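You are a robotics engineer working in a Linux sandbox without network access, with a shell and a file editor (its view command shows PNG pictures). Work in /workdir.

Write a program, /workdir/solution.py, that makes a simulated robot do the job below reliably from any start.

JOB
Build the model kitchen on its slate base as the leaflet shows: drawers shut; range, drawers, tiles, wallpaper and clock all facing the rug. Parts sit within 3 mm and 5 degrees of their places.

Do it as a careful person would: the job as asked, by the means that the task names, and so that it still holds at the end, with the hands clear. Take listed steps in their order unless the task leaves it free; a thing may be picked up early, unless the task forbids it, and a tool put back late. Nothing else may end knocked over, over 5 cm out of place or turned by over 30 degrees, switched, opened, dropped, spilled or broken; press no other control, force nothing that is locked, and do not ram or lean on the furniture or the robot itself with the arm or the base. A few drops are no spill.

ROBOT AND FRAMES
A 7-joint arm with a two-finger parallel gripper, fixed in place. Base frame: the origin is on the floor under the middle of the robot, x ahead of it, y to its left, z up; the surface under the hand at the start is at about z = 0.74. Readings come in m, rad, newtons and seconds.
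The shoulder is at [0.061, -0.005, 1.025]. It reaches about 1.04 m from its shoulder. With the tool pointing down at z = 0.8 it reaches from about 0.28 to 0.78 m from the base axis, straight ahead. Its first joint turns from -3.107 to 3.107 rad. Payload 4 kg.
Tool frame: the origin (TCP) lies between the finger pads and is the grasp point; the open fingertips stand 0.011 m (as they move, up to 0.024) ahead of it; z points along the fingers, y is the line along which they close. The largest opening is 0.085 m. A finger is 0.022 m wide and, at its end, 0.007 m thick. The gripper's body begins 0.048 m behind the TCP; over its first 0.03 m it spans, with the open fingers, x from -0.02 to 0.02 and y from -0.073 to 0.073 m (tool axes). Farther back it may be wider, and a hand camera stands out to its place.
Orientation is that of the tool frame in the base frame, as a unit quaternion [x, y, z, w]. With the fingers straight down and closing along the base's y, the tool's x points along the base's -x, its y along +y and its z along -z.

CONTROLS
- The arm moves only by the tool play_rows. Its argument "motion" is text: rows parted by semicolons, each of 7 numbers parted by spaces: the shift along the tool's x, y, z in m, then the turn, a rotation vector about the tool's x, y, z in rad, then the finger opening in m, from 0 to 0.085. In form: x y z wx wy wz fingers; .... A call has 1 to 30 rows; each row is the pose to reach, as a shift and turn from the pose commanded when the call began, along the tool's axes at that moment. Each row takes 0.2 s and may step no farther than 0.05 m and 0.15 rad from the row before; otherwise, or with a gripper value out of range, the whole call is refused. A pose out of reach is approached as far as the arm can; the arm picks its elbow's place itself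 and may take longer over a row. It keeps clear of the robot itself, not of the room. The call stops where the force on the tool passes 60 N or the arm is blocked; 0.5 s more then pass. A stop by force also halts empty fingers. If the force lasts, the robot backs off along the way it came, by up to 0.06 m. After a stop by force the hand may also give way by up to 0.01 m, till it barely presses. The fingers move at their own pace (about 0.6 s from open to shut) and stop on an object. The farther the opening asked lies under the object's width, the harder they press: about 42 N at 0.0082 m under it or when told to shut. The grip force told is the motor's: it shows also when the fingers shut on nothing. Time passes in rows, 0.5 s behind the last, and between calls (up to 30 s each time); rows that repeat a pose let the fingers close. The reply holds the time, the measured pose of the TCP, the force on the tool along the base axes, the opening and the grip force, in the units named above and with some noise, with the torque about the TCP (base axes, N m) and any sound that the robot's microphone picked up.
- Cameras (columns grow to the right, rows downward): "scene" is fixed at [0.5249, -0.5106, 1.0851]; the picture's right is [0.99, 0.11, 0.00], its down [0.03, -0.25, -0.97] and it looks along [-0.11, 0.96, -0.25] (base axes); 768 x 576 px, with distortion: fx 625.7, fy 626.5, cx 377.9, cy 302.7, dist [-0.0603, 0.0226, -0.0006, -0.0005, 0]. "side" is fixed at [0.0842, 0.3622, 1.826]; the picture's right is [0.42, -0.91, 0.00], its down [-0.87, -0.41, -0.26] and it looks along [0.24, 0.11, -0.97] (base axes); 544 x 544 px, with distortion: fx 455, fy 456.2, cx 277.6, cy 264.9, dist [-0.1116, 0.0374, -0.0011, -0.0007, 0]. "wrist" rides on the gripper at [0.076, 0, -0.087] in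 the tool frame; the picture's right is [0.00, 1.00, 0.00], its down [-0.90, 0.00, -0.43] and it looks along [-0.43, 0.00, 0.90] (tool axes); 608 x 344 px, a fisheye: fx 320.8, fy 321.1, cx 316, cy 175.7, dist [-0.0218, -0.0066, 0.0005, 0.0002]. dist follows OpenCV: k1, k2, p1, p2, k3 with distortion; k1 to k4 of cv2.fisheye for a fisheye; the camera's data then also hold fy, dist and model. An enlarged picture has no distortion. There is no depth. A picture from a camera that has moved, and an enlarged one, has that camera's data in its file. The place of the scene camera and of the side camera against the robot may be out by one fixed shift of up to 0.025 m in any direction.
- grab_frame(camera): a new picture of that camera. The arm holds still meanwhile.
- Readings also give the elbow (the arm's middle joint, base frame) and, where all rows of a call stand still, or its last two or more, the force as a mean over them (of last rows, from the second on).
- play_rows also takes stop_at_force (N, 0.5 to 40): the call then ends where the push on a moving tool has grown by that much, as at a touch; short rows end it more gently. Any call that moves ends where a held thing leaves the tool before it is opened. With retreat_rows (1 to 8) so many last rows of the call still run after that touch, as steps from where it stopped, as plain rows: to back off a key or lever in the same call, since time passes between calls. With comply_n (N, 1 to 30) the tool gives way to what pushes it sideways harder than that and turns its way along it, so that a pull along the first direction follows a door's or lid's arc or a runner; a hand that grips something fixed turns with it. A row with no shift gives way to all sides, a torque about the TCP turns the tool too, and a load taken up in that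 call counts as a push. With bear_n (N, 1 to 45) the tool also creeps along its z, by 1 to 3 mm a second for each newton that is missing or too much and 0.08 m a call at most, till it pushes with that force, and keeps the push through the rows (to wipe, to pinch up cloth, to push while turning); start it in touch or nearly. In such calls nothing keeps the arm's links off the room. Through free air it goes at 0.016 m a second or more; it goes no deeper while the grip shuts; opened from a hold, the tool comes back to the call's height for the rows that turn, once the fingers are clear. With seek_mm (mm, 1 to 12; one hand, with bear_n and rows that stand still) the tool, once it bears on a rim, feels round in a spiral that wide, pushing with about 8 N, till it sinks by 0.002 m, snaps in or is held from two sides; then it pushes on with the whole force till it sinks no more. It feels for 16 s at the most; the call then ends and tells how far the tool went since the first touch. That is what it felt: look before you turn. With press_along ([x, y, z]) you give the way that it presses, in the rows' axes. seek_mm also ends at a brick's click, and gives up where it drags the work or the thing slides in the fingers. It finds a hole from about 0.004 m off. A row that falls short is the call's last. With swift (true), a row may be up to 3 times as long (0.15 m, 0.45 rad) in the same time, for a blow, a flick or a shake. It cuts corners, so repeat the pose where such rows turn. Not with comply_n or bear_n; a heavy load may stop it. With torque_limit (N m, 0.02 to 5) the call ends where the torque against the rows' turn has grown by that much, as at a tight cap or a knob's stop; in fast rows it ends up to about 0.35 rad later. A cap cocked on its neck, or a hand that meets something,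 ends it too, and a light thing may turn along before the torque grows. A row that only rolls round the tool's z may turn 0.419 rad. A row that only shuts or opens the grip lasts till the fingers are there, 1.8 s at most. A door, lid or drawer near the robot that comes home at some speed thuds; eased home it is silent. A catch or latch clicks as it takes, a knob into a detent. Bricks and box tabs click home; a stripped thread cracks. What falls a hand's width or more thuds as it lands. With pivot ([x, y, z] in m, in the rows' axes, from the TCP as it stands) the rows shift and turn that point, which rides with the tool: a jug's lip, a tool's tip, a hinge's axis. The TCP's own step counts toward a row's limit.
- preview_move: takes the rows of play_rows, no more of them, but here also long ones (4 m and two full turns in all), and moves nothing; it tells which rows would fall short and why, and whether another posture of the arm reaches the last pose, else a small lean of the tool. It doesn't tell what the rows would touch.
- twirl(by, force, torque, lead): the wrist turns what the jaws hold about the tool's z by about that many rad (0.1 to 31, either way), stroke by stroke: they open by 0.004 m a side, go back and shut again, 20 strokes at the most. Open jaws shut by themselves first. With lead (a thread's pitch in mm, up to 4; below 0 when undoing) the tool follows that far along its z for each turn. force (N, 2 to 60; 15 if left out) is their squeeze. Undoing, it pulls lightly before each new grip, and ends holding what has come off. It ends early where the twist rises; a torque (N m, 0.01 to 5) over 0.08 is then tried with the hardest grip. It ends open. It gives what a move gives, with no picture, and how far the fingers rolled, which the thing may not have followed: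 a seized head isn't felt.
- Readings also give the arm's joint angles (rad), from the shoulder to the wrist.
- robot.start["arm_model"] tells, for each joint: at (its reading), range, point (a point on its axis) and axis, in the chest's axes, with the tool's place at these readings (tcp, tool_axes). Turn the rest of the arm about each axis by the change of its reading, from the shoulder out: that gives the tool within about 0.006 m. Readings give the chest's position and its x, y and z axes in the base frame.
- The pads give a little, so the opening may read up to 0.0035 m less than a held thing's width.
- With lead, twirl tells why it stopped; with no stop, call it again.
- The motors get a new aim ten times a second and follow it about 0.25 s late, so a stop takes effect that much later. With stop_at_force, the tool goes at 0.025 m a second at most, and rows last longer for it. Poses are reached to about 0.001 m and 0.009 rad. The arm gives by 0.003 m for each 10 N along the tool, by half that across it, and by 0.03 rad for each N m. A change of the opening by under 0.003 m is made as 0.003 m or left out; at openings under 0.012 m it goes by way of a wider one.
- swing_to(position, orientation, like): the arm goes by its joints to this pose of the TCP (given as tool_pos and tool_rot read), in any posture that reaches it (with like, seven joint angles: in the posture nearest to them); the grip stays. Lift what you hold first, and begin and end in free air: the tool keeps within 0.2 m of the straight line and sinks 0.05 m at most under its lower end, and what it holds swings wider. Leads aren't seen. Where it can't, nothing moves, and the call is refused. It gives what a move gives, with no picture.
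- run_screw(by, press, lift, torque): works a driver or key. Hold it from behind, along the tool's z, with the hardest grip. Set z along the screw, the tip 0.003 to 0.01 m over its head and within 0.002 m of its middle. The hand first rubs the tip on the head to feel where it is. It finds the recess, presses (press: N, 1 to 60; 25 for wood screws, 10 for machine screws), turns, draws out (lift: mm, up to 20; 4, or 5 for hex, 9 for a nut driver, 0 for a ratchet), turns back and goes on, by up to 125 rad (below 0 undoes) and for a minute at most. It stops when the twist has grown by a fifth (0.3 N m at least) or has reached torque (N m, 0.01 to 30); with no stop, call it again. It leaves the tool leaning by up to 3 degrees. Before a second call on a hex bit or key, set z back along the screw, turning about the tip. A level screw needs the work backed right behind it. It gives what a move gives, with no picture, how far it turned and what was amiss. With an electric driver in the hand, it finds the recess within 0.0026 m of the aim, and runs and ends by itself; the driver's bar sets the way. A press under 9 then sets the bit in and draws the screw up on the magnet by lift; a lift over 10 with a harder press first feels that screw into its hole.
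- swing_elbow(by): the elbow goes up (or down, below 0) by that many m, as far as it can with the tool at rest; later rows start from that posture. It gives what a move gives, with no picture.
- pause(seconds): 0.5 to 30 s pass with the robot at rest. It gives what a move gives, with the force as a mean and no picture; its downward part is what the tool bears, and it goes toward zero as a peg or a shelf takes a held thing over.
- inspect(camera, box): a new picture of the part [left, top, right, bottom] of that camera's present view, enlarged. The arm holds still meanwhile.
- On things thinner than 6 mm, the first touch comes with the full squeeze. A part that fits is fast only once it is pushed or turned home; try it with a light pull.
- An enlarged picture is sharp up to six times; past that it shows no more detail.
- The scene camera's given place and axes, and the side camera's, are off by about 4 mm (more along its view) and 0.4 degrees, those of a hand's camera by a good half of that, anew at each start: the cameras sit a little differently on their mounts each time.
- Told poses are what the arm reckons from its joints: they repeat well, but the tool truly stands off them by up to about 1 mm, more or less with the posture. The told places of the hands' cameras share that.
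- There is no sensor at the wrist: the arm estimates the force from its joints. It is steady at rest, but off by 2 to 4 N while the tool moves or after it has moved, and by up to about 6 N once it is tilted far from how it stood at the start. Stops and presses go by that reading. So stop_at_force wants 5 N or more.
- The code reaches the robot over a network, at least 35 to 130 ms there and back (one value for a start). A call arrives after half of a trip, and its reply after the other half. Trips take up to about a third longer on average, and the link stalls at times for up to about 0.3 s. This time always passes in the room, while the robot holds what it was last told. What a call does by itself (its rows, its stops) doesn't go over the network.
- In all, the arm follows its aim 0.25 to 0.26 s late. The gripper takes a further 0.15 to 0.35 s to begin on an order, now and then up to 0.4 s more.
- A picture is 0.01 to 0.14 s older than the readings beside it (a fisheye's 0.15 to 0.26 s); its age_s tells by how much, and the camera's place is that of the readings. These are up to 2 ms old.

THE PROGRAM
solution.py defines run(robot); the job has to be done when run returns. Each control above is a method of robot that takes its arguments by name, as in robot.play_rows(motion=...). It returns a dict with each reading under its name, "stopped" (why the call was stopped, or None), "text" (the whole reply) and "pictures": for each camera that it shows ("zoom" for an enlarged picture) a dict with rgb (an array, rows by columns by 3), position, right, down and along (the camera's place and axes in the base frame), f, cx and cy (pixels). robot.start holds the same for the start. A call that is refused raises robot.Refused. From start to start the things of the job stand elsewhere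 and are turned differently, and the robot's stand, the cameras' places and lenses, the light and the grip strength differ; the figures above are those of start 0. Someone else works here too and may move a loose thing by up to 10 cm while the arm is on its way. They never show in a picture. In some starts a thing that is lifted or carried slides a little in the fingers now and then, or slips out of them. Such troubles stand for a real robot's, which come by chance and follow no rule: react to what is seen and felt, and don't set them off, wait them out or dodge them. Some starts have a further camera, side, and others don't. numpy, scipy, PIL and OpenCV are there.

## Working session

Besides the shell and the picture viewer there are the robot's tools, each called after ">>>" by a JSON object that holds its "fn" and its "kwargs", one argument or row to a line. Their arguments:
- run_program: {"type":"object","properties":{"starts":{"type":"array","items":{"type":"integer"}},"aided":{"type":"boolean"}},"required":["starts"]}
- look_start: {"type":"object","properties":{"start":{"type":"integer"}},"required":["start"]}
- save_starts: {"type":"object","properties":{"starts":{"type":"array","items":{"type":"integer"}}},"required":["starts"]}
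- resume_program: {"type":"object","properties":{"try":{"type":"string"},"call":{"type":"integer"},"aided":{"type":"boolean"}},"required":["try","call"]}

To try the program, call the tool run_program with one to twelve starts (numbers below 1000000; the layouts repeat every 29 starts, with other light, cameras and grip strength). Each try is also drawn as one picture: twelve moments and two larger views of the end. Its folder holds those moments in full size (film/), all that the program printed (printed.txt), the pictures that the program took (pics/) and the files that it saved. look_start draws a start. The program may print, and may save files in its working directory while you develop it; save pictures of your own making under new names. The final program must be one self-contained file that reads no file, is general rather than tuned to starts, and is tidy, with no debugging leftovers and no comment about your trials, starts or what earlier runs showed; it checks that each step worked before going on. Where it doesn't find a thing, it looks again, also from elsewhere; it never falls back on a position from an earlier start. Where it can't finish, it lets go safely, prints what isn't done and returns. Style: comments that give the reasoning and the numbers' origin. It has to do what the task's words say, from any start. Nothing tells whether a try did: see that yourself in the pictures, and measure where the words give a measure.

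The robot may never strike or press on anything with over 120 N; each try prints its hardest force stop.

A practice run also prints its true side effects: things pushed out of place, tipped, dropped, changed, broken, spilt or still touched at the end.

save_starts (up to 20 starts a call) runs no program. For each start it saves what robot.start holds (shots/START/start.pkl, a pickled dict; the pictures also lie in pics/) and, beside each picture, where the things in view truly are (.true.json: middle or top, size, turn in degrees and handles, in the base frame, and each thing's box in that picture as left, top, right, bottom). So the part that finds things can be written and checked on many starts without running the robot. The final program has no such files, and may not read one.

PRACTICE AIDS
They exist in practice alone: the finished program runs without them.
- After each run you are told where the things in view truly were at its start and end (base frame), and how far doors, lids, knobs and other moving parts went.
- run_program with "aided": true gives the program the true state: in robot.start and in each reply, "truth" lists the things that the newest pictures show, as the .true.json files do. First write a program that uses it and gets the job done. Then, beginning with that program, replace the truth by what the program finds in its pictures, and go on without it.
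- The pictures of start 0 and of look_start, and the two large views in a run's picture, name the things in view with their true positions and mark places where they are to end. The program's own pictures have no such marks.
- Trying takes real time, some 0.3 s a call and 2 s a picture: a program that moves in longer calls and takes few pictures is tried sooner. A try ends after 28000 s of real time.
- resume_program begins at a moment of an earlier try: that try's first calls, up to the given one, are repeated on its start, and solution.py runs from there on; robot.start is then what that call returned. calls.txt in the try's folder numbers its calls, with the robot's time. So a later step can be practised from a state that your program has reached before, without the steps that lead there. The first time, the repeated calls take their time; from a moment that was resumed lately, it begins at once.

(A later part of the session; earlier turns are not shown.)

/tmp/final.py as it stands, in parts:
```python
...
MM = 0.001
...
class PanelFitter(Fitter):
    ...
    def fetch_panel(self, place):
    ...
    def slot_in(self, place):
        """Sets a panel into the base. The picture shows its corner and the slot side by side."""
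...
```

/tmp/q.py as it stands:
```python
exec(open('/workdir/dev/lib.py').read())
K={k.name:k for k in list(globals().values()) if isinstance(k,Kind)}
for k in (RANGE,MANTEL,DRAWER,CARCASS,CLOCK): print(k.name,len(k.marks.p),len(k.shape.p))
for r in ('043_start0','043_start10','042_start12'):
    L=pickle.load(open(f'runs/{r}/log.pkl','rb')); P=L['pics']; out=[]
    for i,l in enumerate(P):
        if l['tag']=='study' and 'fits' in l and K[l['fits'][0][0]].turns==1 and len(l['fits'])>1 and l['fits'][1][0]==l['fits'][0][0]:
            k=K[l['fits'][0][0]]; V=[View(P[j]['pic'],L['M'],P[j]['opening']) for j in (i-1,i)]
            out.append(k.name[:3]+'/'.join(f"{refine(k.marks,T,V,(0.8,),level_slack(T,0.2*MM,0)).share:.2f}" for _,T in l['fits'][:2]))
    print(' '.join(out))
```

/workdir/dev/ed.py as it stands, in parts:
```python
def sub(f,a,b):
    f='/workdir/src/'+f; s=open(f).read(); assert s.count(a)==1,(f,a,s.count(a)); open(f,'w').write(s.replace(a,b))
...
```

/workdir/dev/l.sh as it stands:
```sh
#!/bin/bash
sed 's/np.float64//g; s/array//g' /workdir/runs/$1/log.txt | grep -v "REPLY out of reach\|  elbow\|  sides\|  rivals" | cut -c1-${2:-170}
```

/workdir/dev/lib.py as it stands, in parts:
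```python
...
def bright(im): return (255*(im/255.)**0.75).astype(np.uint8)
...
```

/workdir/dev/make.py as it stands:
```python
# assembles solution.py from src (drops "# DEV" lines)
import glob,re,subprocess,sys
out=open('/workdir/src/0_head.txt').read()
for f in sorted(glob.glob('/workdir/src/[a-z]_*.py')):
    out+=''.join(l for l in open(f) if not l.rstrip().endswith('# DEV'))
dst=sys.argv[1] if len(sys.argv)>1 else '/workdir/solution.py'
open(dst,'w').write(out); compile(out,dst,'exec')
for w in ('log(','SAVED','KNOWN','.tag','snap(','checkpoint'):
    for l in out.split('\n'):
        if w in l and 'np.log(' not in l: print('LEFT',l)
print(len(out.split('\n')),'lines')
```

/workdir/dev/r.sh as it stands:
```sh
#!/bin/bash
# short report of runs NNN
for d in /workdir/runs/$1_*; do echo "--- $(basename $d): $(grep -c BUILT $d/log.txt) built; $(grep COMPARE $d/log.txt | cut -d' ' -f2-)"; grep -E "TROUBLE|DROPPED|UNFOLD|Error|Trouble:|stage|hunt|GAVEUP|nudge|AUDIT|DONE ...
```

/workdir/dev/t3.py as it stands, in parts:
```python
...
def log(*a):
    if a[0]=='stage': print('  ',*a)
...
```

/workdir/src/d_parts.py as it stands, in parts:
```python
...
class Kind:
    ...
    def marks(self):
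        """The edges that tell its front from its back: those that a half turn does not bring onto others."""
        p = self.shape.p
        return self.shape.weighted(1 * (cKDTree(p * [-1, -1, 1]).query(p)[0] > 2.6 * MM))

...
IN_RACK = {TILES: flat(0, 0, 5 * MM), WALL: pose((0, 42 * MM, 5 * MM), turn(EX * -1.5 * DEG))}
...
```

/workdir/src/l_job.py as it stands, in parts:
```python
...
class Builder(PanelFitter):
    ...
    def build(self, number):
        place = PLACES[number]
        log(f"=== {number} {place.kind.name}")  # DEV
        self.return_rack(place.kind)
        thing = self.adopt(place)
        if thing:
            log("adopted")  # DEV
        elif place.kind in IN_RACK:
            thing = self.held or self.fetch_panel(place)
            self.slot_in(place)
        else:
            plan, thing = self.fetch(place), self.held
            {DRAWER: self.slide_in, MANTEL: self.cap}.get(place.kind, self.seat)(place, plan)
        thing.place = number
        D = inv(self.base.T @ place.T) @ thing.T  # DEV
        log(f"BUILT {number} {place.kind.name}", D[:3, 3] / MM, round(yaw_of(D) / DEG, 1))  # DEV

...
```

```bash
cd /workdir; cat > /tmp/e.py <<'E'
exec(open('/workdir/dev/ed.py').read())
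sub('d_parts.py','1 * (cKDTree(p * [-1, -1, 1]).query(p)[0] > 2.6 * MM))','1 * ((cKDTree(p * [-1, -1, 1]).query(p)[0] > 2.6 * MM) | self.shape.bright.any(1)))')
sub('l_job.py','''        if thing:
            log("adopted")  # DEV
        elif place.kind in IN_RACK:
            thing = self.held or self.fetch_panel(place)
            self.slot_in(place)
        else:
''','''        log("adopted") if thing else None  # DEV
        if not thing and place.kind in IN_RACK:
            thing = self.held or self.fetch_panel(place)
            self.slot_in(place)
        elif not thing:
''')
E
python3 /tmp/e.py; python3 /tmp/q.py | grep -o "clo[0-9./]*"; python3 dev/make.py /tmp/final.py; cat dev/t3.py | head -30; (time python3 dev/t3.py 043_start8) 2>&1 | tail -30 | cut -c1-150
```

```text
clo
clo0.93/0.10
2618 lines
exec(open('/workdir/dev/offline.py').read())
class Dry(Builder):
    def study(s,t): pass
    def study_rack(s,t): pass
    def take(s,t,plan):
        s.world.things.remove(t); s.held,s.hold=t,inv(aligned(plan.grasp).G); s.arm.opening=s.arm.grip=plan.grasp.width; s.arm.aim=moved(plan.source@plan.grasp.G,LIFT); s.plan=plan
    def carry(s,T):
        goal=moved(T@inv(s.hold),EZ*0.025); t0=time.time(); way=s.world.low_route(s.arm.aim,goal,s.load(),CARRY,LOW_MARGIN)
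        if not way:
            try: way=sum(s.world.route(s.arm.aim,goal,s.load(),s.floor),[]); print('   rrt',s.held.kind.name,len(way),round(max(T[2,3] for T in way),3),round(time.time()-t0))
            except Trouble: print('   NO ROUTE',s.held.kind.name)
        t=s.held; s.held=None; t.T=T; s.world.things.append(t); return t
    def set_down(s,T,o): s.carry(T)
    def swing_rack(s,side,angle):
        g=s.rack_hook(side,angle); print('   swing',side,round(angle/DEG),g and (g.G[:3,3]/MM,g.G[:3,2],round(g.skew/DEG))); D=s.swing(side,angle)
        for t in s.rack_group(): t.T=D@t.T
    def nudge(s,t): raise Trouble('nudge '+t.kind.name)
_log=log
def log(*a):
    if a[0]=='stage': print('  ',*a)
for f in sorted(sum((glob.glob(f'runs/{p}/cp_stock.pkl') for p in sys.argv[1:]),[])):
    b=load(f[5:]); b.__class__=Dry; print(f[5:-13]); t0=time.time()
    for n,p in enumerate(PLACES):
        b.return_rack(p.kind)
        if p.kind in IN_RACK: fill(b,n); continue
        try: plan=b.fetch(p); t=b.carry(moved(plan.target,EZ*p.sink if p.kind is not DRAWER else -b.base.T[:3,1]*0.04)); t.T=b.base.T@p.T; t.place=n
        except Trouble as e: print('   FAIL',n,e); fill(b,n)
    print('   time',round(time.time()-t0),flush=True)
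043_start8
   stage drawer 0.36 [ 0.  0. -1.] 0 [-0. -0.  1.] [0. 0. 1.]
   time 51

real	0m51.277s
user	0m51.200s
sys	0m0.220s
```

>>> {"fn": "run_program", "kwargs": {
  "starts": [0,8,11,14]
}}

```text
start 0: the program ran to its end; ended at 1942 s after 1555 calls; force stops 0; side effects: none; picture: runs/044_start0/film.png
truly, at the start (base frame, m): model range middle [0.253, 0.615, 0.778], turned -35.0 degrees; model hotplate lid middle [0.015, 0.649, 0.746], turned 38.0 degrees; model hotplate lid middle [0.074, 0.616, 0.746], turned 36.0 degrees; model scone board middle [0.518, 0.253, 0.749], turned -68.0 degrees; model unit carcass middle [0.241, 0.397, 0.776], turned -46.0 degrees; model worktop middle [0.138, 0.57, 0.744], turned -47.0 degrees; model drawer middle [0.59, 0.284, 0.749], turned 74.0 degrees; model drawer middle [0.618, 0.111, 0.749], turned 102.0 degrees; model drawer middle [0.42, 0.243, 0.749], turned 126.0 degrees; model unit carcass middle [0.111, 0.703, 0.776], turned -15.0 degrees; model worktop middle [0.187, 0.502, 0.744], turned -49.0 degrees; model drawer middle [0.349, 0.29, 0.749], turned 132.0 degrees; model drawer middle [0.674, 0.328, 0.749], turned 104.0 degrees; model drawer middle [0.602, 0.428, 0.749], turned 71.0 degrees; model tile panel middle [0.332, 0.76, 0.81], turned -26.0 degrees; model wallpaper wall middle [0.351, 0.8, 0.843], turned -26.0 degrees
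truly, at the end (base frame, m): model range middle [0.406, 0.448, 0.8], turned -45.0 degrees; model hotplate lid middle [0.438, 0.416, 0.84], turned 68.0 degrees; model hotplate lid middle [0.41, 0.443, 0.84], turned 36.0 degrees; model scone board middle [0.376, 0.478, 0.843], turned 22.0 degrees; model unit carcass middle [0.339, 0.518, 0.798], turned -45.0 degrees; model worktop middle [0.475, 0.379, 0.835], turned -45.0 degrees; model drawer middle [0.336, 0.515, 0.78], turned -45.0 degrees; model drawer middle [0.473, 0.378, 0.819], turned -45.0 degrees; model drawer middle [0.473, 0.378, 0.799], turned -45.0 degrees; model unit carcass middle [0.476, 0.381, 0.798], turned -45.0 degrees; model worktop middle [0.337, 0.517, 0.835], turned -46.0 degrees; model drawer middle [0.473, 0.378, 0.78], turned -45.0 degrees; model drawer middle [0.336, 0.516, 0.819], turned -45.0 degrees; model drawer middle [0.336, 0.515, 0.799], turned -45.0 degrees; model tile panel middle [0.427, 0.469, 0.81], turned -45.0 degrees; model wallpaper wall middle [0.173, 0.628, 0.743], turned 38.0 degrees

start 8: the program ran to its end; ended at 2565 s after 2013 calls; force stops 0; side effects: none; picture: runs/044_start8/film.png
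truly, at the start (base frame, m): model range middle [0.232, 0.656, 0.778], turned -39.0 degrees; model hotplate lid middle [0.062, 0.662, 0.746], turned -33.0 degrees; model hotplate lid middle [-0.015, 0.7, 0.746], turned -89.0 degrees; model scone board middle [0.272, 0.305, 0.749], turned -126.0 degrees; model unit carcass middle [0.102, 0.718, 0.776], turned 34.0 degrees; model worktop middle [0.0, 0.569, 0.744], turned 87.0 degrees; model drawer middle [0.427, 0.13, 0.749], turned 144.0 degrees; model drawer middle [0.463, 0.277, 0.749], turned -42.0 degrees; model drawer middle [0.53, 0.424, 0.749], turned 90.0 degrees; model unit carcass middle [0.117, 0.602, 0.776], turned -21.0 degrees; model worktop middle [0.092, 0.519, 0.744], turned 136.0 degrees; model drawer middle [0.21, 0.358, 0.749], turned 12.0 degrees; model drawer middle [0.365, 0.207, 0.749], turned 4.0 degrees; model drawer middle [0.574, 0.266, 0.749], turned 110.0 degrees; model tile panel middle [0.283, 0.739, 0.81], turned -33.0 degrees; model wallpaper wall middle [0.307, 0.776, 0.843], turned -33.0 degrees
truly, at the end (base frame, m): model range middle [0.336, 0.449, 0.8], turned -45.0 degrees; model hotplate lid middle [0.34, 0.444, 0.84], turned -34.0 degrees; model hotplate lid middle [0.368, 0.417, 0.84], turned -90.0 degrees; model scone board middle [0.306, 0.478, 0.843], turned -82.0 degrees; model unit carcass middle [0.406, 0.382, 0.798], turned -45.0 degrees; model worktop middle [0.404, 0.38, 0.835], turned -45.0 degrees; model drawer middle [0.403, 0.378, 0.799], turned -45.0 degrees; model drawer middle [0.266, 0.516, 0.78], turned -45.0 degrees; model drawer middle [0.266, 0.516, 0.819], turned -45.0 degrees; model unit carcass middle [0.269, 0.519, 0.798], turned -45.0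 degrees; model worktop middle [0.267, 0.518, 0.835], turned 135.0 degrees; model drawer middle [0.267, 0.516, 0.799], turned -45.0 degrees; model drawer middle [0.403, 0.379, 0.78], turned -45.0 degrees; model drawer middle [0.403, 0.379, 0.819], turned -45.0 degrees; model tile panel middle [0.353, 0.475, 0.819], turned -45.0 degrees; model wallpaper wall middle [0.3, 0.771, 0.843], turned -33.0 degrees

start 11: the program ran to its end; ended at 1329 s after 1022 calls; force stops 0; side effects: none; picture: runs/044_start11/film.png
truly, at the start (base frame, m): model range middle [0.029, 0.604, 0.778], turned -31.0 degrees; model hotplate lid middle [0.35, 0.575, 0.746], turned 143.0 degrees; model hotplate lid middle [0.167, 0.672, 0.746], turned 16.0 degrees; model scone board middle [0.691, 0.321, 0.749], turned -15.0 degrees; model unit carcass middle [0.203, 0.595, 0.776], turned -61.0 degrees; model worktop middle [0.145, 0.5, 0.744], turned -45.0 degrees; model drawer middle [0.474, 0.193, 0.749], turned -134.0 degrees; model drawer middle [0.572, 0.138, 0.749], turned -169.0 degrees; model drawer middle [0.636, 0.269, 0.749], turned -34.0 degrees; model unit carcass middle [0.271, 0.506, 0.776], turned -54.0 degrees; model worktop middle [0.316, 0.329, 0.744], turned -148.0 degrees; model drawer middle [0.39, 0.233, 0.749], turned 59.0 degrees; model drawer middle [0.608, 0.027, 0.749], turned 45.0 degrees; model drawer middle [0.551, 0.248, 0.749], turned -143.0 degrees; model tile panel middle [0.343, 0.726, 0.81], turned -55.0 degrees; model wallpaper wall middle [0.379, 0.751, 0.843], turned -55.0 degrees
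truly, at the end (base frame, m): model range middle [0.149, 0.515, 0.778], turned -45.0 degrees; model hotplate lid middle [0.35, 0.575, 0.746], turned 143.0 degrees; model hotplate lid middle [0.167, 0.672, 0.746], turned 16.0 degrees; model scone board middle [0.691, 0.321, 0.749], turned -15.0 degrees; model unit carcass middle [0.511, 0.346, 0.798], turned -45.0 degrees; model worktop middle [0.372, 0.481, 0.835], turned -44.0 degrees; model drawer middle [0.371, 0.48, 0.799], turned -45.0 degrees; model drawer middle [0.508, 0.343, 0.819], turned -45.0 degrees; model drawer middle [0.371, 0.48, 0.78], turned -45.0 degrees; model unit carcass middle [0.374, 0.483, 0.798], turned -45.0 degrees; model worktop middle [0.51, 0.344, 0.835], turned 135.0 degrees; model drawer middle [0.509, 0.342, 0.78], turned -45.0 degrees; model drawer middle [0.508, 0.343, 0.799], turned -45.0 degrees; model drawer middle [0.371, 0.48, 0.819], turned -45.0 degrees; model tile panel middle [0.343, 0.726, 0.81], turned -55.0 degrees; model wallpaper wall middle [0.379, 0.751, 0.843], turned -55.0 degrees

start 14: the program ran to its end; ended at 2127 s after 1570 calls; force stops 0; side effects: none; picture: runs/044_start14/film.png
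truly, at the start (base frame, m): model range middle [0.251, 0.666, 0.778], turned -47.0 degrees; model hotplate lid middle [0.074, 0.661, 0.746], turned 110.0 degrees; model hotplate lid middle [0.163, 0.64, 0.746], turned 121.0 degrees; model scone board middle [0.663, 0.326, 0.749], turned -92.0 degrees; model unit carcass middle [0.173, 0.79, 0.776], turned -129.0 degrees; model worktop middle [0.112, 0.728, 0.744], turned 148.0 degrees; model drawer middle [0.377, 0.269, 0.749], turned 14.0 degrees; model drawer middle [0.44, 0.215, 0.749], turned 125.0 degrees; model drawer middle [0.605, 0.107, 0.749], turned 109.0 degrees; model unit carcass middle [0.291, 0.348, 0.776], turned 155.0 degrees; model worktop middle [0.195, 0.55, 0.744], turned -79.0 degrees; model drawer middle [0.503, 0.267, 0.749], turned -74.0 degrees; model drawer middle [0.725, 0.248, 0.749], turned 127.0 degrees; model drawer middle [0.611, 0.248, 0.749], turned -52.0 degrees; model tile panel middle [0.322, 0.735, 0.81], turned -60.0 degrees; model wallpaper wall middle [0.361, 0.757, 0.843], turned -60.0 degrees
truly, at the end (base frame, m): model range middle [0.406, 0.448, 0.8], turned -45.0 degrees; model hotplate lid middle [0.41, 0.443, 0.84], turned 110.0 degrees; model hotplate lid middle [0.438, 0.416, 0.84], turned 166.0 degrees; model scone board middle [0.376, 0.477, 0.843], turned -16.0 degrees; model unit carcass middle [0.476, 0.381, 0.798], turned -45.0 degrees; model worktop middle [0.475, 0.379, 0.835], turned 135.0 degrees; model drawer middle [0.336, 0.516, 0.799], turned -45.0 degrees; model drawer middle [0.473, 0.379, 0.819], turned -45.0 degrees; model drawer middle [0.473, 0.379, 0.799], turned -45.0 degrees; model unit carcass middle [0.339, 0.518, 0.798], turned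 -45.0 degrees; model worktop middle [0.337, 0.518, 0.835], turned -45.0 degrees; model drawer middle [0.473, 0.378, 0.78], turned -45.0 degrees; model drawer middle [0.336, 0.515, 0.819], turned -45.0 degrees; model drawer middle [0.336, 0.515, 0.78], turned -45.0 degrees; model tile panel middle [0.427, 0.47, 0.81], turned -45.0 degrees; model wallpaper wall middle [0.441, 0.484, 0.843], turned -45.0 degrees
```

```bash
cd /workdir; dev/r.sh 044 | grep -v UNFOLD | head -70
```

```text
--- 044_start0: 19 built; COMPARE []
[582] stage drawer 0.39 [ 0. 0. -1.] 0 [ 0. -0. 1.] [0. 0. 1.]
[707] stage drawer 0.37 [ 0. 0. -1.] 0 [ 0. -0. 1.] [0. 0. 1.]
[826] stage drawer 0.37 [ 0. 0. -1.] 0 [-0. -0. 1.] [0. 0. 1.]
[1873] TROUBLE the wallpaper wall does not show in the fingers
[1888] TROUBLE the wallpaper wall does not show in the fingers
[1891] TROUBLE the wallpaper wall does not show in the fingers
[1895] TROUBLE the wallpaper wall does not show in the fingers
[1899] TROUBLE the wallpaper wall does not show in the fingers
[1903] TROUBLE the wallpaper wall does not show in the fingers
[1906] TROUBLE the wallpaper wall does not show in the fingers
[1910] TROUBLE the wallpaper wall does not show in the fingers
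[1914] TROUBLE the wallpaper wall does not show in the fingers
[1918] TROUBLE the wallpaper wall does not show in the fingers
[1922] TROUBLE the wallpaper wall does not show in the fingers
<run_path>.Trouble: the wallpaper wall does not show in the fingers
--- 044_start11: 10 built; COMPARE []
[488] TROUBLE the drawer has been moved
[583] TROUBLE the drawer does not show in the fingers
[598] TROUBLE the drawer has been let down as it hung
[648] hunt#70 drawer 0.81 -> 0.80 [-258.68 -12.85 -13.4 ] up [ 0. -0. 1.]
[1046] TROUBLE SLIP
[1046] DROPPED worktop at [-203.55 -16.1 44.5 ]
[1097] hunt#173 worktop 0.79 -> 0.76 [-217.69 -14.15 -18.2 ] up [ 0. -0. 1.]
[1260] TROUBLE the range does not show in the fingers
[1280] TROUBLE the range has been let down as it hung
[1315] hunt#215 range 0.77 -> 0.50 [-279.11 -119.88 16.17] up [0. 0.03 1. ]
<run_path>.Trouble: the arm stopped (short of its aim)
 self.hunt(kind, views, *area, ruled_out, [thing.T] if fallen else [])
 File "/workdir/src/g_scout.py", line 249, in hunt
 self.arm.note(self.robot.swing_to(position=T[:3, 3].tolist(), like=joints(T).tolist(),
--- 044_start14: 20 built; COMPARE []
[776] stage drawer 0.37 [ 0. 0. -1.] 0 [ 0. -0. 1.] [0. 0. 1.]
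[2113] DONE
--- 044_start8: 15 built; COMPARE []
[770] stage drawer 0.36 [ 0. 0. -1.] 0 [ 0. -0. 1.] [0. 0. 1.]
[1053] TROUBLE the range does not show in the fingers
[1074] TROUBLE the range has been let down as it hung
[1113] hunt#185 range 0.78 -> 0.52 [-295.01 -99.96 16.4 ] up [-0. 0. 1.]
[1125] hunt#188 range 0.50 -> 0.59 [-295.15 -100.06 16.4 ] up [-0. 0. 1.]
[1145] hunt#191 range 0.40 -> 0.28 [-295.46 -158.65 13.82] up [-0. 0.19 -0.98]
[1583] TROUBLE the mantel does not go into its place
[1665] TROUBLE the arm stopped (short of its aim)
[1675] TROUBLE the arm stopped (short of its aim)
[1769] TROUBLE the mantel does not go into its place
[1882] TROUBLE the mantel does not go into its place
[1992] TROUBLE the mantel does not go into its place
[2103] TROUBLE the mantel does not go into its place
[2212] TROUBLE the mantel does not go into its place
[2319] TROUBLE the mantel does not go into its place
[2422] TROUBLE the mantel does not go into its place
[2529] TROUBLE the mantel does not go into its place
<run_path>.Trouble: the mantel does not go into its place
SystemError: dev abort
```

```bash
cd /workdir; dev/l.sh 044_start14 | grep -E "audit" | tail -18 | cut -c1-130; echo; dev/l.sh 044_start0 | sed -n '/=== 19/,/^.1891/p' | cut -c1-140
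```

```text
[1806]   audit 4 drawe 0.82 638 [ 0.06  0.11 -0.11] [-1.08  0.32  0.28] best 0.76 [0.16 0.41 0.  ] [-0.    0.    0.24]
[1806]   audit 3 drawe 0.78 458 [-0.69  0.29 -0.18] [-1.13  0.07  0.17] best 0.72 [-0.68  0.54  0.  ] [-0.    0.    0.18]
[1806]   audit 2 drawe 0.87 525 [ 0.21  0.17 -0.19] [-1.39  0.04  0.15] best 0.79 [0.26 0.39 0.  ] [-0.    0.    0.06]
[2113]   audit 19 wallp 0.83 2146 [-0.5   0.9  -1.92] [ 0.12 -0.17 -0.16] best 0.70 [-0.7   2.1   0.01] [ 1.04 -0.   -0.06]
[2113]   audit 18 clock 0.83 816 [-0.27  0.55  0.79] [-0.25 -0.14  0.85] best 0.69 [0.06 1.36 0.02] [   0.01    0.29 -178.69]
[2113]   audit 17 vase 0.66 482 [-0.91  0.24  0.67] [ 0.12 -0.06  0.23] best 0.67 [-0.89  0.13  0.79] [-0.02 -0.14  0.23]
[2113]   audit 16 plant 0.86 259 [-0.75  0.02  0.7 ] [-0.02 -0.19  0.23] best 0.85 [-0.7  -0.1   0.83] [-0.22 -0.37  0.23]
[2113]   audit 13 hotpl 0.82 905 [ 0.29  0.41 -0.07] [ 0.66 -0.19  0.23] best 0.80 [0.26 0.26 0.  ] [ 0.   -0.    0.23]
[2113]   audit 12 hotpl 0.81 1178 [ 0.29 -0.08 -0.16] [ 0.55 -0.36  0.23] best 0.79 [ 0.24 -0.27  0.  ] [ 0.   -0.    0.23]
[2113]   audit 11 scone 0.83 897 [ 0.33 -0.11  0.4 ] [ 0.41 -0.83  0.23] best 0.83 [ 0.38 -0.06  0.47] [ 0.83 -1.04  0.23]
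[2113]   audit 9 workt 0.82 1419 [0.43 0.44 0.57] [-0.08  0.31  0.26] best 0.82 [0.42 0.44 0.59] [-0.09  0.33  0.27]
[2113]   audit 8 workt 0.84 1416 [-0.68  1.14  0.28] [ 0.05 -0.22  0.53] best 0.84 [-0.67  1.14  0.3 ] [ 0.08 -0.24  0.52]
[2113]   audit 7 drawe 0.81 536 [-0.59  0.2  -0.15] [-0.72 -0.06 -0.05] best 0.73 [-0.47  0.39  0.  ] [-0.   -0.   -0.17]
[2113]   audit 6 drawe 0.83 543 [-0.52  0.29 -0.5 ] [-1.14  0.03  0.08] best 0.72 [-0.32  0.49  0.  ] [-0.   -0.   -0.16]
[2113]   audit 5 drawe 0.78 481 [-0.05  0.11 -0.08] [-0.83 -0.04 -0.06] best 0.72 [0.03 0.33 0.  ] [-0.   -0.   -0.07]
[2113]   audit 4 drawe 0.79 535 [ 0.25  0.62 -0.28] [-0.42  0.21  0.27] best 0.77 [0.33 0.69 0.  ] [-0.    0.    0.21]
[2113]   audit 3 drawe 0.76 406 [-0.59  0.67 -0.07] [-0.32  0.24  0.14] best 0.75 [-0.53  0.72  0.  ] [-0.    0.    0.15]
[2113]   audit 2 drawe 0.78 350 [ 0.3   0.61 -0.1 ] [-0.17  0.24  0.23] best 0.76 [0.37 0.65 0.  ] [-0.    0.    0.16]

[1816] === 19 wallpaper wall
[1849]   fit#330 rack 0.60 1749 [ 0.17  0.71 -0.  ] -0.3 
[1849]   fit#330 wallpaper wall 0.79 1572 [-0.12  0.47 -0.01] 0.3 lean 0.53
[1849] plan wallpaper wall 1 0.016
[1849]   nip 1 29.000000000000004 21.0
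[1863]   fit#331 rack 0.71 1162 [-0.52 -0.35 -0.  ] 0.0 
[1863]   fit#331 wallpaper wall 0.77 405 [-0.03  0.26  0.  ] 0.0 lean 0.26
[1865]   fit#332 rack 0.70 2141 [ 0.1   0.08 -0.  ] -0.0 
[1865]   fit#332 wallpaper wall 0.71 802 [ 0.12 -0.09 -0.  ] 0.0 lean 0.27
[1870]   gripped 9.2 11.052178258103469 29.6 [-0.65 -3.06  0.35]
[1873]   panel#333 0.38 191 [-0.   -1.3   0.03] [-1.47  3.89 -0.1 ] 8.7
[1873] TROUBLE the wallpaper wall does not show in the fingers
[1874] === 19 wallpaper wall
[1874]   low way (35, (0.061))
[1888]   panel#334 0.26 191 [ 0.  -0.1  0. ] [-0.44  2.8  -0.07] 7.3
[1888] TROUBLE the wallpaper wall does not show in the fingers
[1889] === 19 wallpaper wall
[1889]   low way (4, (0.002))
[1891]   panel#335 0.23 189 [ 0.   -0.03  0.  ] [-0.41  1.58 -0.01] 7.3
[1893] === 19 wallpaper wall
[1893]   low way (4, (0.002))
[1895]   panel#336 0.22 194 [-0.    0.06  0.  ] [-0.05 -2.24  0.04] 7.3
[1895] TROUBLE the wallpaper wall does not show in the fingers
[1896] === 19 wallpaper wall
[1896]   low way (4, (0.002))
[1899]   panel#337 0.22 193 [-0.    0.08  0.  ] [ 0.39 -0.04  0.07] 7.3
[1899] TROUBLE the wallpaper wall does not show in the fingers
[1900] === 19 wallpaper wall
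[1900]   low way (4, (0.002))
[1903]   panel#338 0.23 196 [ 0.   -0.02 -0.  ] [-0.01 -3.74 -0.01] 7.3
[1903] TROUBLE the wallpaper wall does not show in the fingers
[1904] === 19 wallpaper wall
[1904]   low way (4, (0.002))
[1906]   panel#339 0.23 191 [0.   0.03 0.  ] [0.34 0.98 0.06] 7.3
[1906] TROUBLE the wallpaper wall does not show in the fingers
[1908] === 19 wallpaper wall
[1908]   low way (4, (0.002))
[1910]   panel#340 0.32 185 [-0.   -0.33 -0.  ] [ 0.89  3.98 -0.18] 7.3
[1910] TROUBLE the wallpaper wall does not show in the fingers
[1912] === 19 wallpaper wall
[1912]   low way (4, (0.002))
[1914]   panel#341 0.22 196 [ 0.   -0.03  0.  ] [ 0.11 -3.62 -0.02] 7.3
[1914] TROUBLE the wallpaper wall does not show in the fingers
[1916] === 19 wallpaper wall
[1916]   low way (4, (0.002))
[1918]   panel#342 0.22 195 [ 0.    0.01 -0.  ] [ 0.03 -3.38  0.01] 7.3
[1918] TROUBLE the wallpaper wall does not show in the fingers
[1919] === 19 wallpaper wall
[1919]   low way (4, (0.002))
[1922]   panel#343 0.23 188 [ 0.   -0.04 -0.  ] [ 0.33  0.76 -0.02] 7.3
[1922] TROUBLE the wallpaper wall does not show in the fingers
[1922] Traceback (most recent call last):
  File "solution.py", line 6, in run
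    b.build_all(); log('DONE')
    ~~~~~~~~~~~^^
  File "/workdir/src/l_job.py", line 265, in build_all
    self.build(number)
    ~~~~~~~~~~^^^^^^^^
  File "/workdir/src/l_job.py", line 118, in build
    self.slot_in(place)
    ~~~~~~~~~~~~^^^^^^^
  File "/workdir/src/k_panel.py", line 278, in slot_in
    self.measure_panel()
    ~~~~~~~~~~~~~~~~~~^^
  File "/workdir/src/k_panel.py", line 86, in measure_panel
    raise Trouble(f"the {self.held.kind.name} does not show in the fingers")
<run_path>.Trouble: the wallpaper wall does not show in the fingers

[1922]   low way (44, (0.033))
[1936]   held#344 0.11
[1942] CPU 108
```

View /workdir/runs/044_start14/film.png

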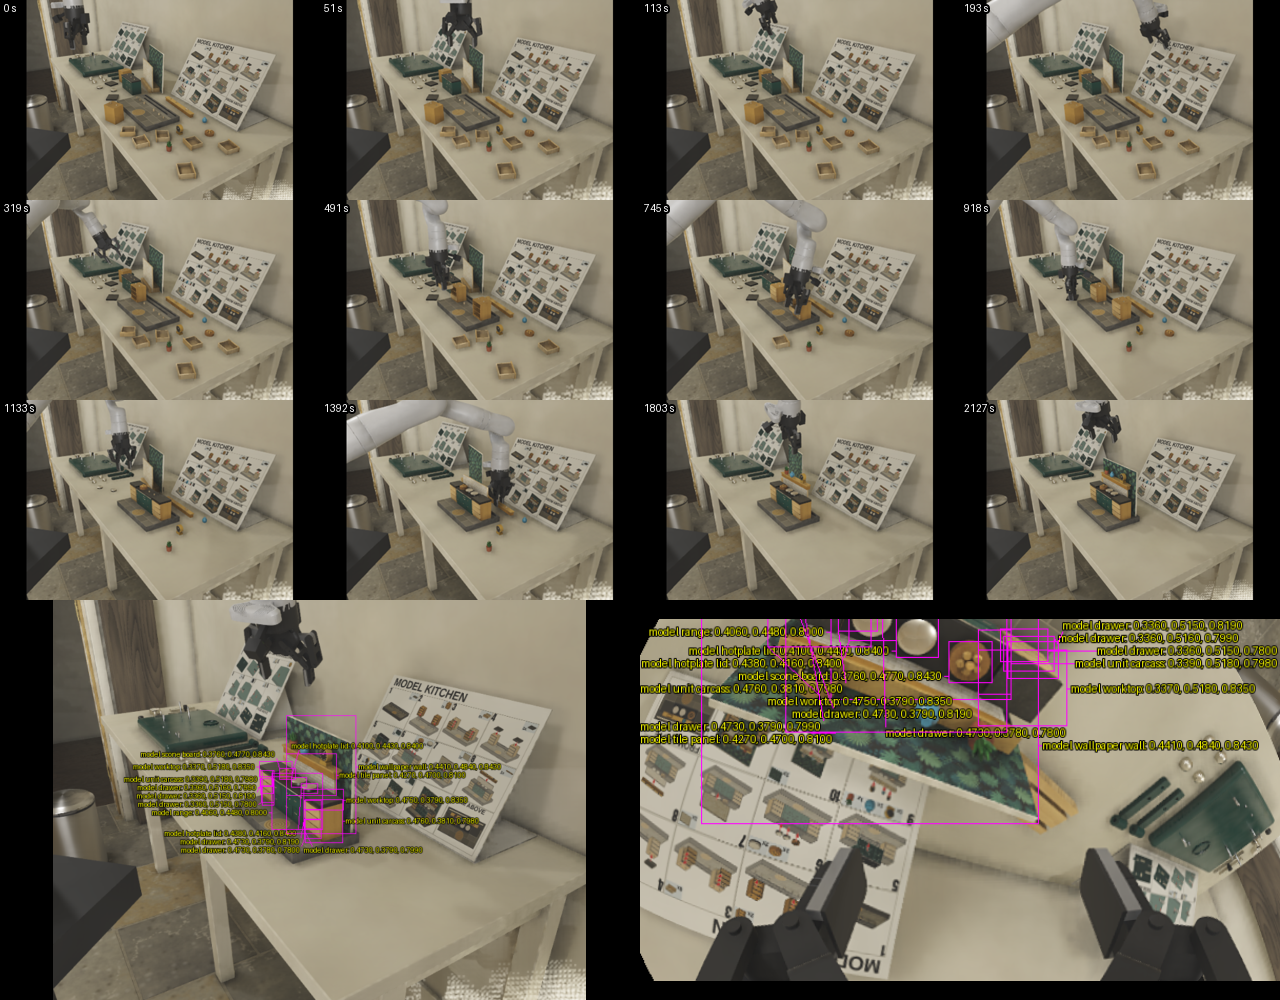

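```bash
cd /workdir; wc -l src/*; ls dev; ls runs | tail -20
```

```text
     8 src/0_head.txt
   180 src/a_geom.py
   158 src/b_arm.py
   308 src/c_view.py
   157 src/d_parts.py
   215 src/e_world.py
   141 src/f_find.py
   293 src/g_scout.py
   123 src/h_grasp.py
   326 src/i_hand.py
   192 src/j_build.py
   306 src/k_panel.py
   274 src/l_job.py
    15 src/m_run.py
  2696 total
MS.pkl
__pycache__
base.py
d1.py
d2.py
d3.py
d4.py
d5.py
d6.py
ed.py
fit.py
g1.py
h1.py
head.py
l.sh
l1.py
l2.py
lib.py
m1.py
m2.py
m3.py
m4.py
m5.py
m6.py
m7.py
m8.py
make.py
meas.py
mont.py
my.py
offline.py
p1.py
r.sh
rect.py
s1.py
s2.py
sol_drop.py
sol_std.py
sol_stock.py
t.py
t1.py
t2.py
t3.py
top.py
v.py
v1.py
v2.py
vv.py
x008.py
040_start11
040_start8
041_start13
041_start19
041_start27
041_start5
041_start7
041_start9
042_start12
042_start13
042_start4
042_start9
043_start0
043_start10
043_start11
043_start8
044_start0
044_start11
044_start14
044_start8
```

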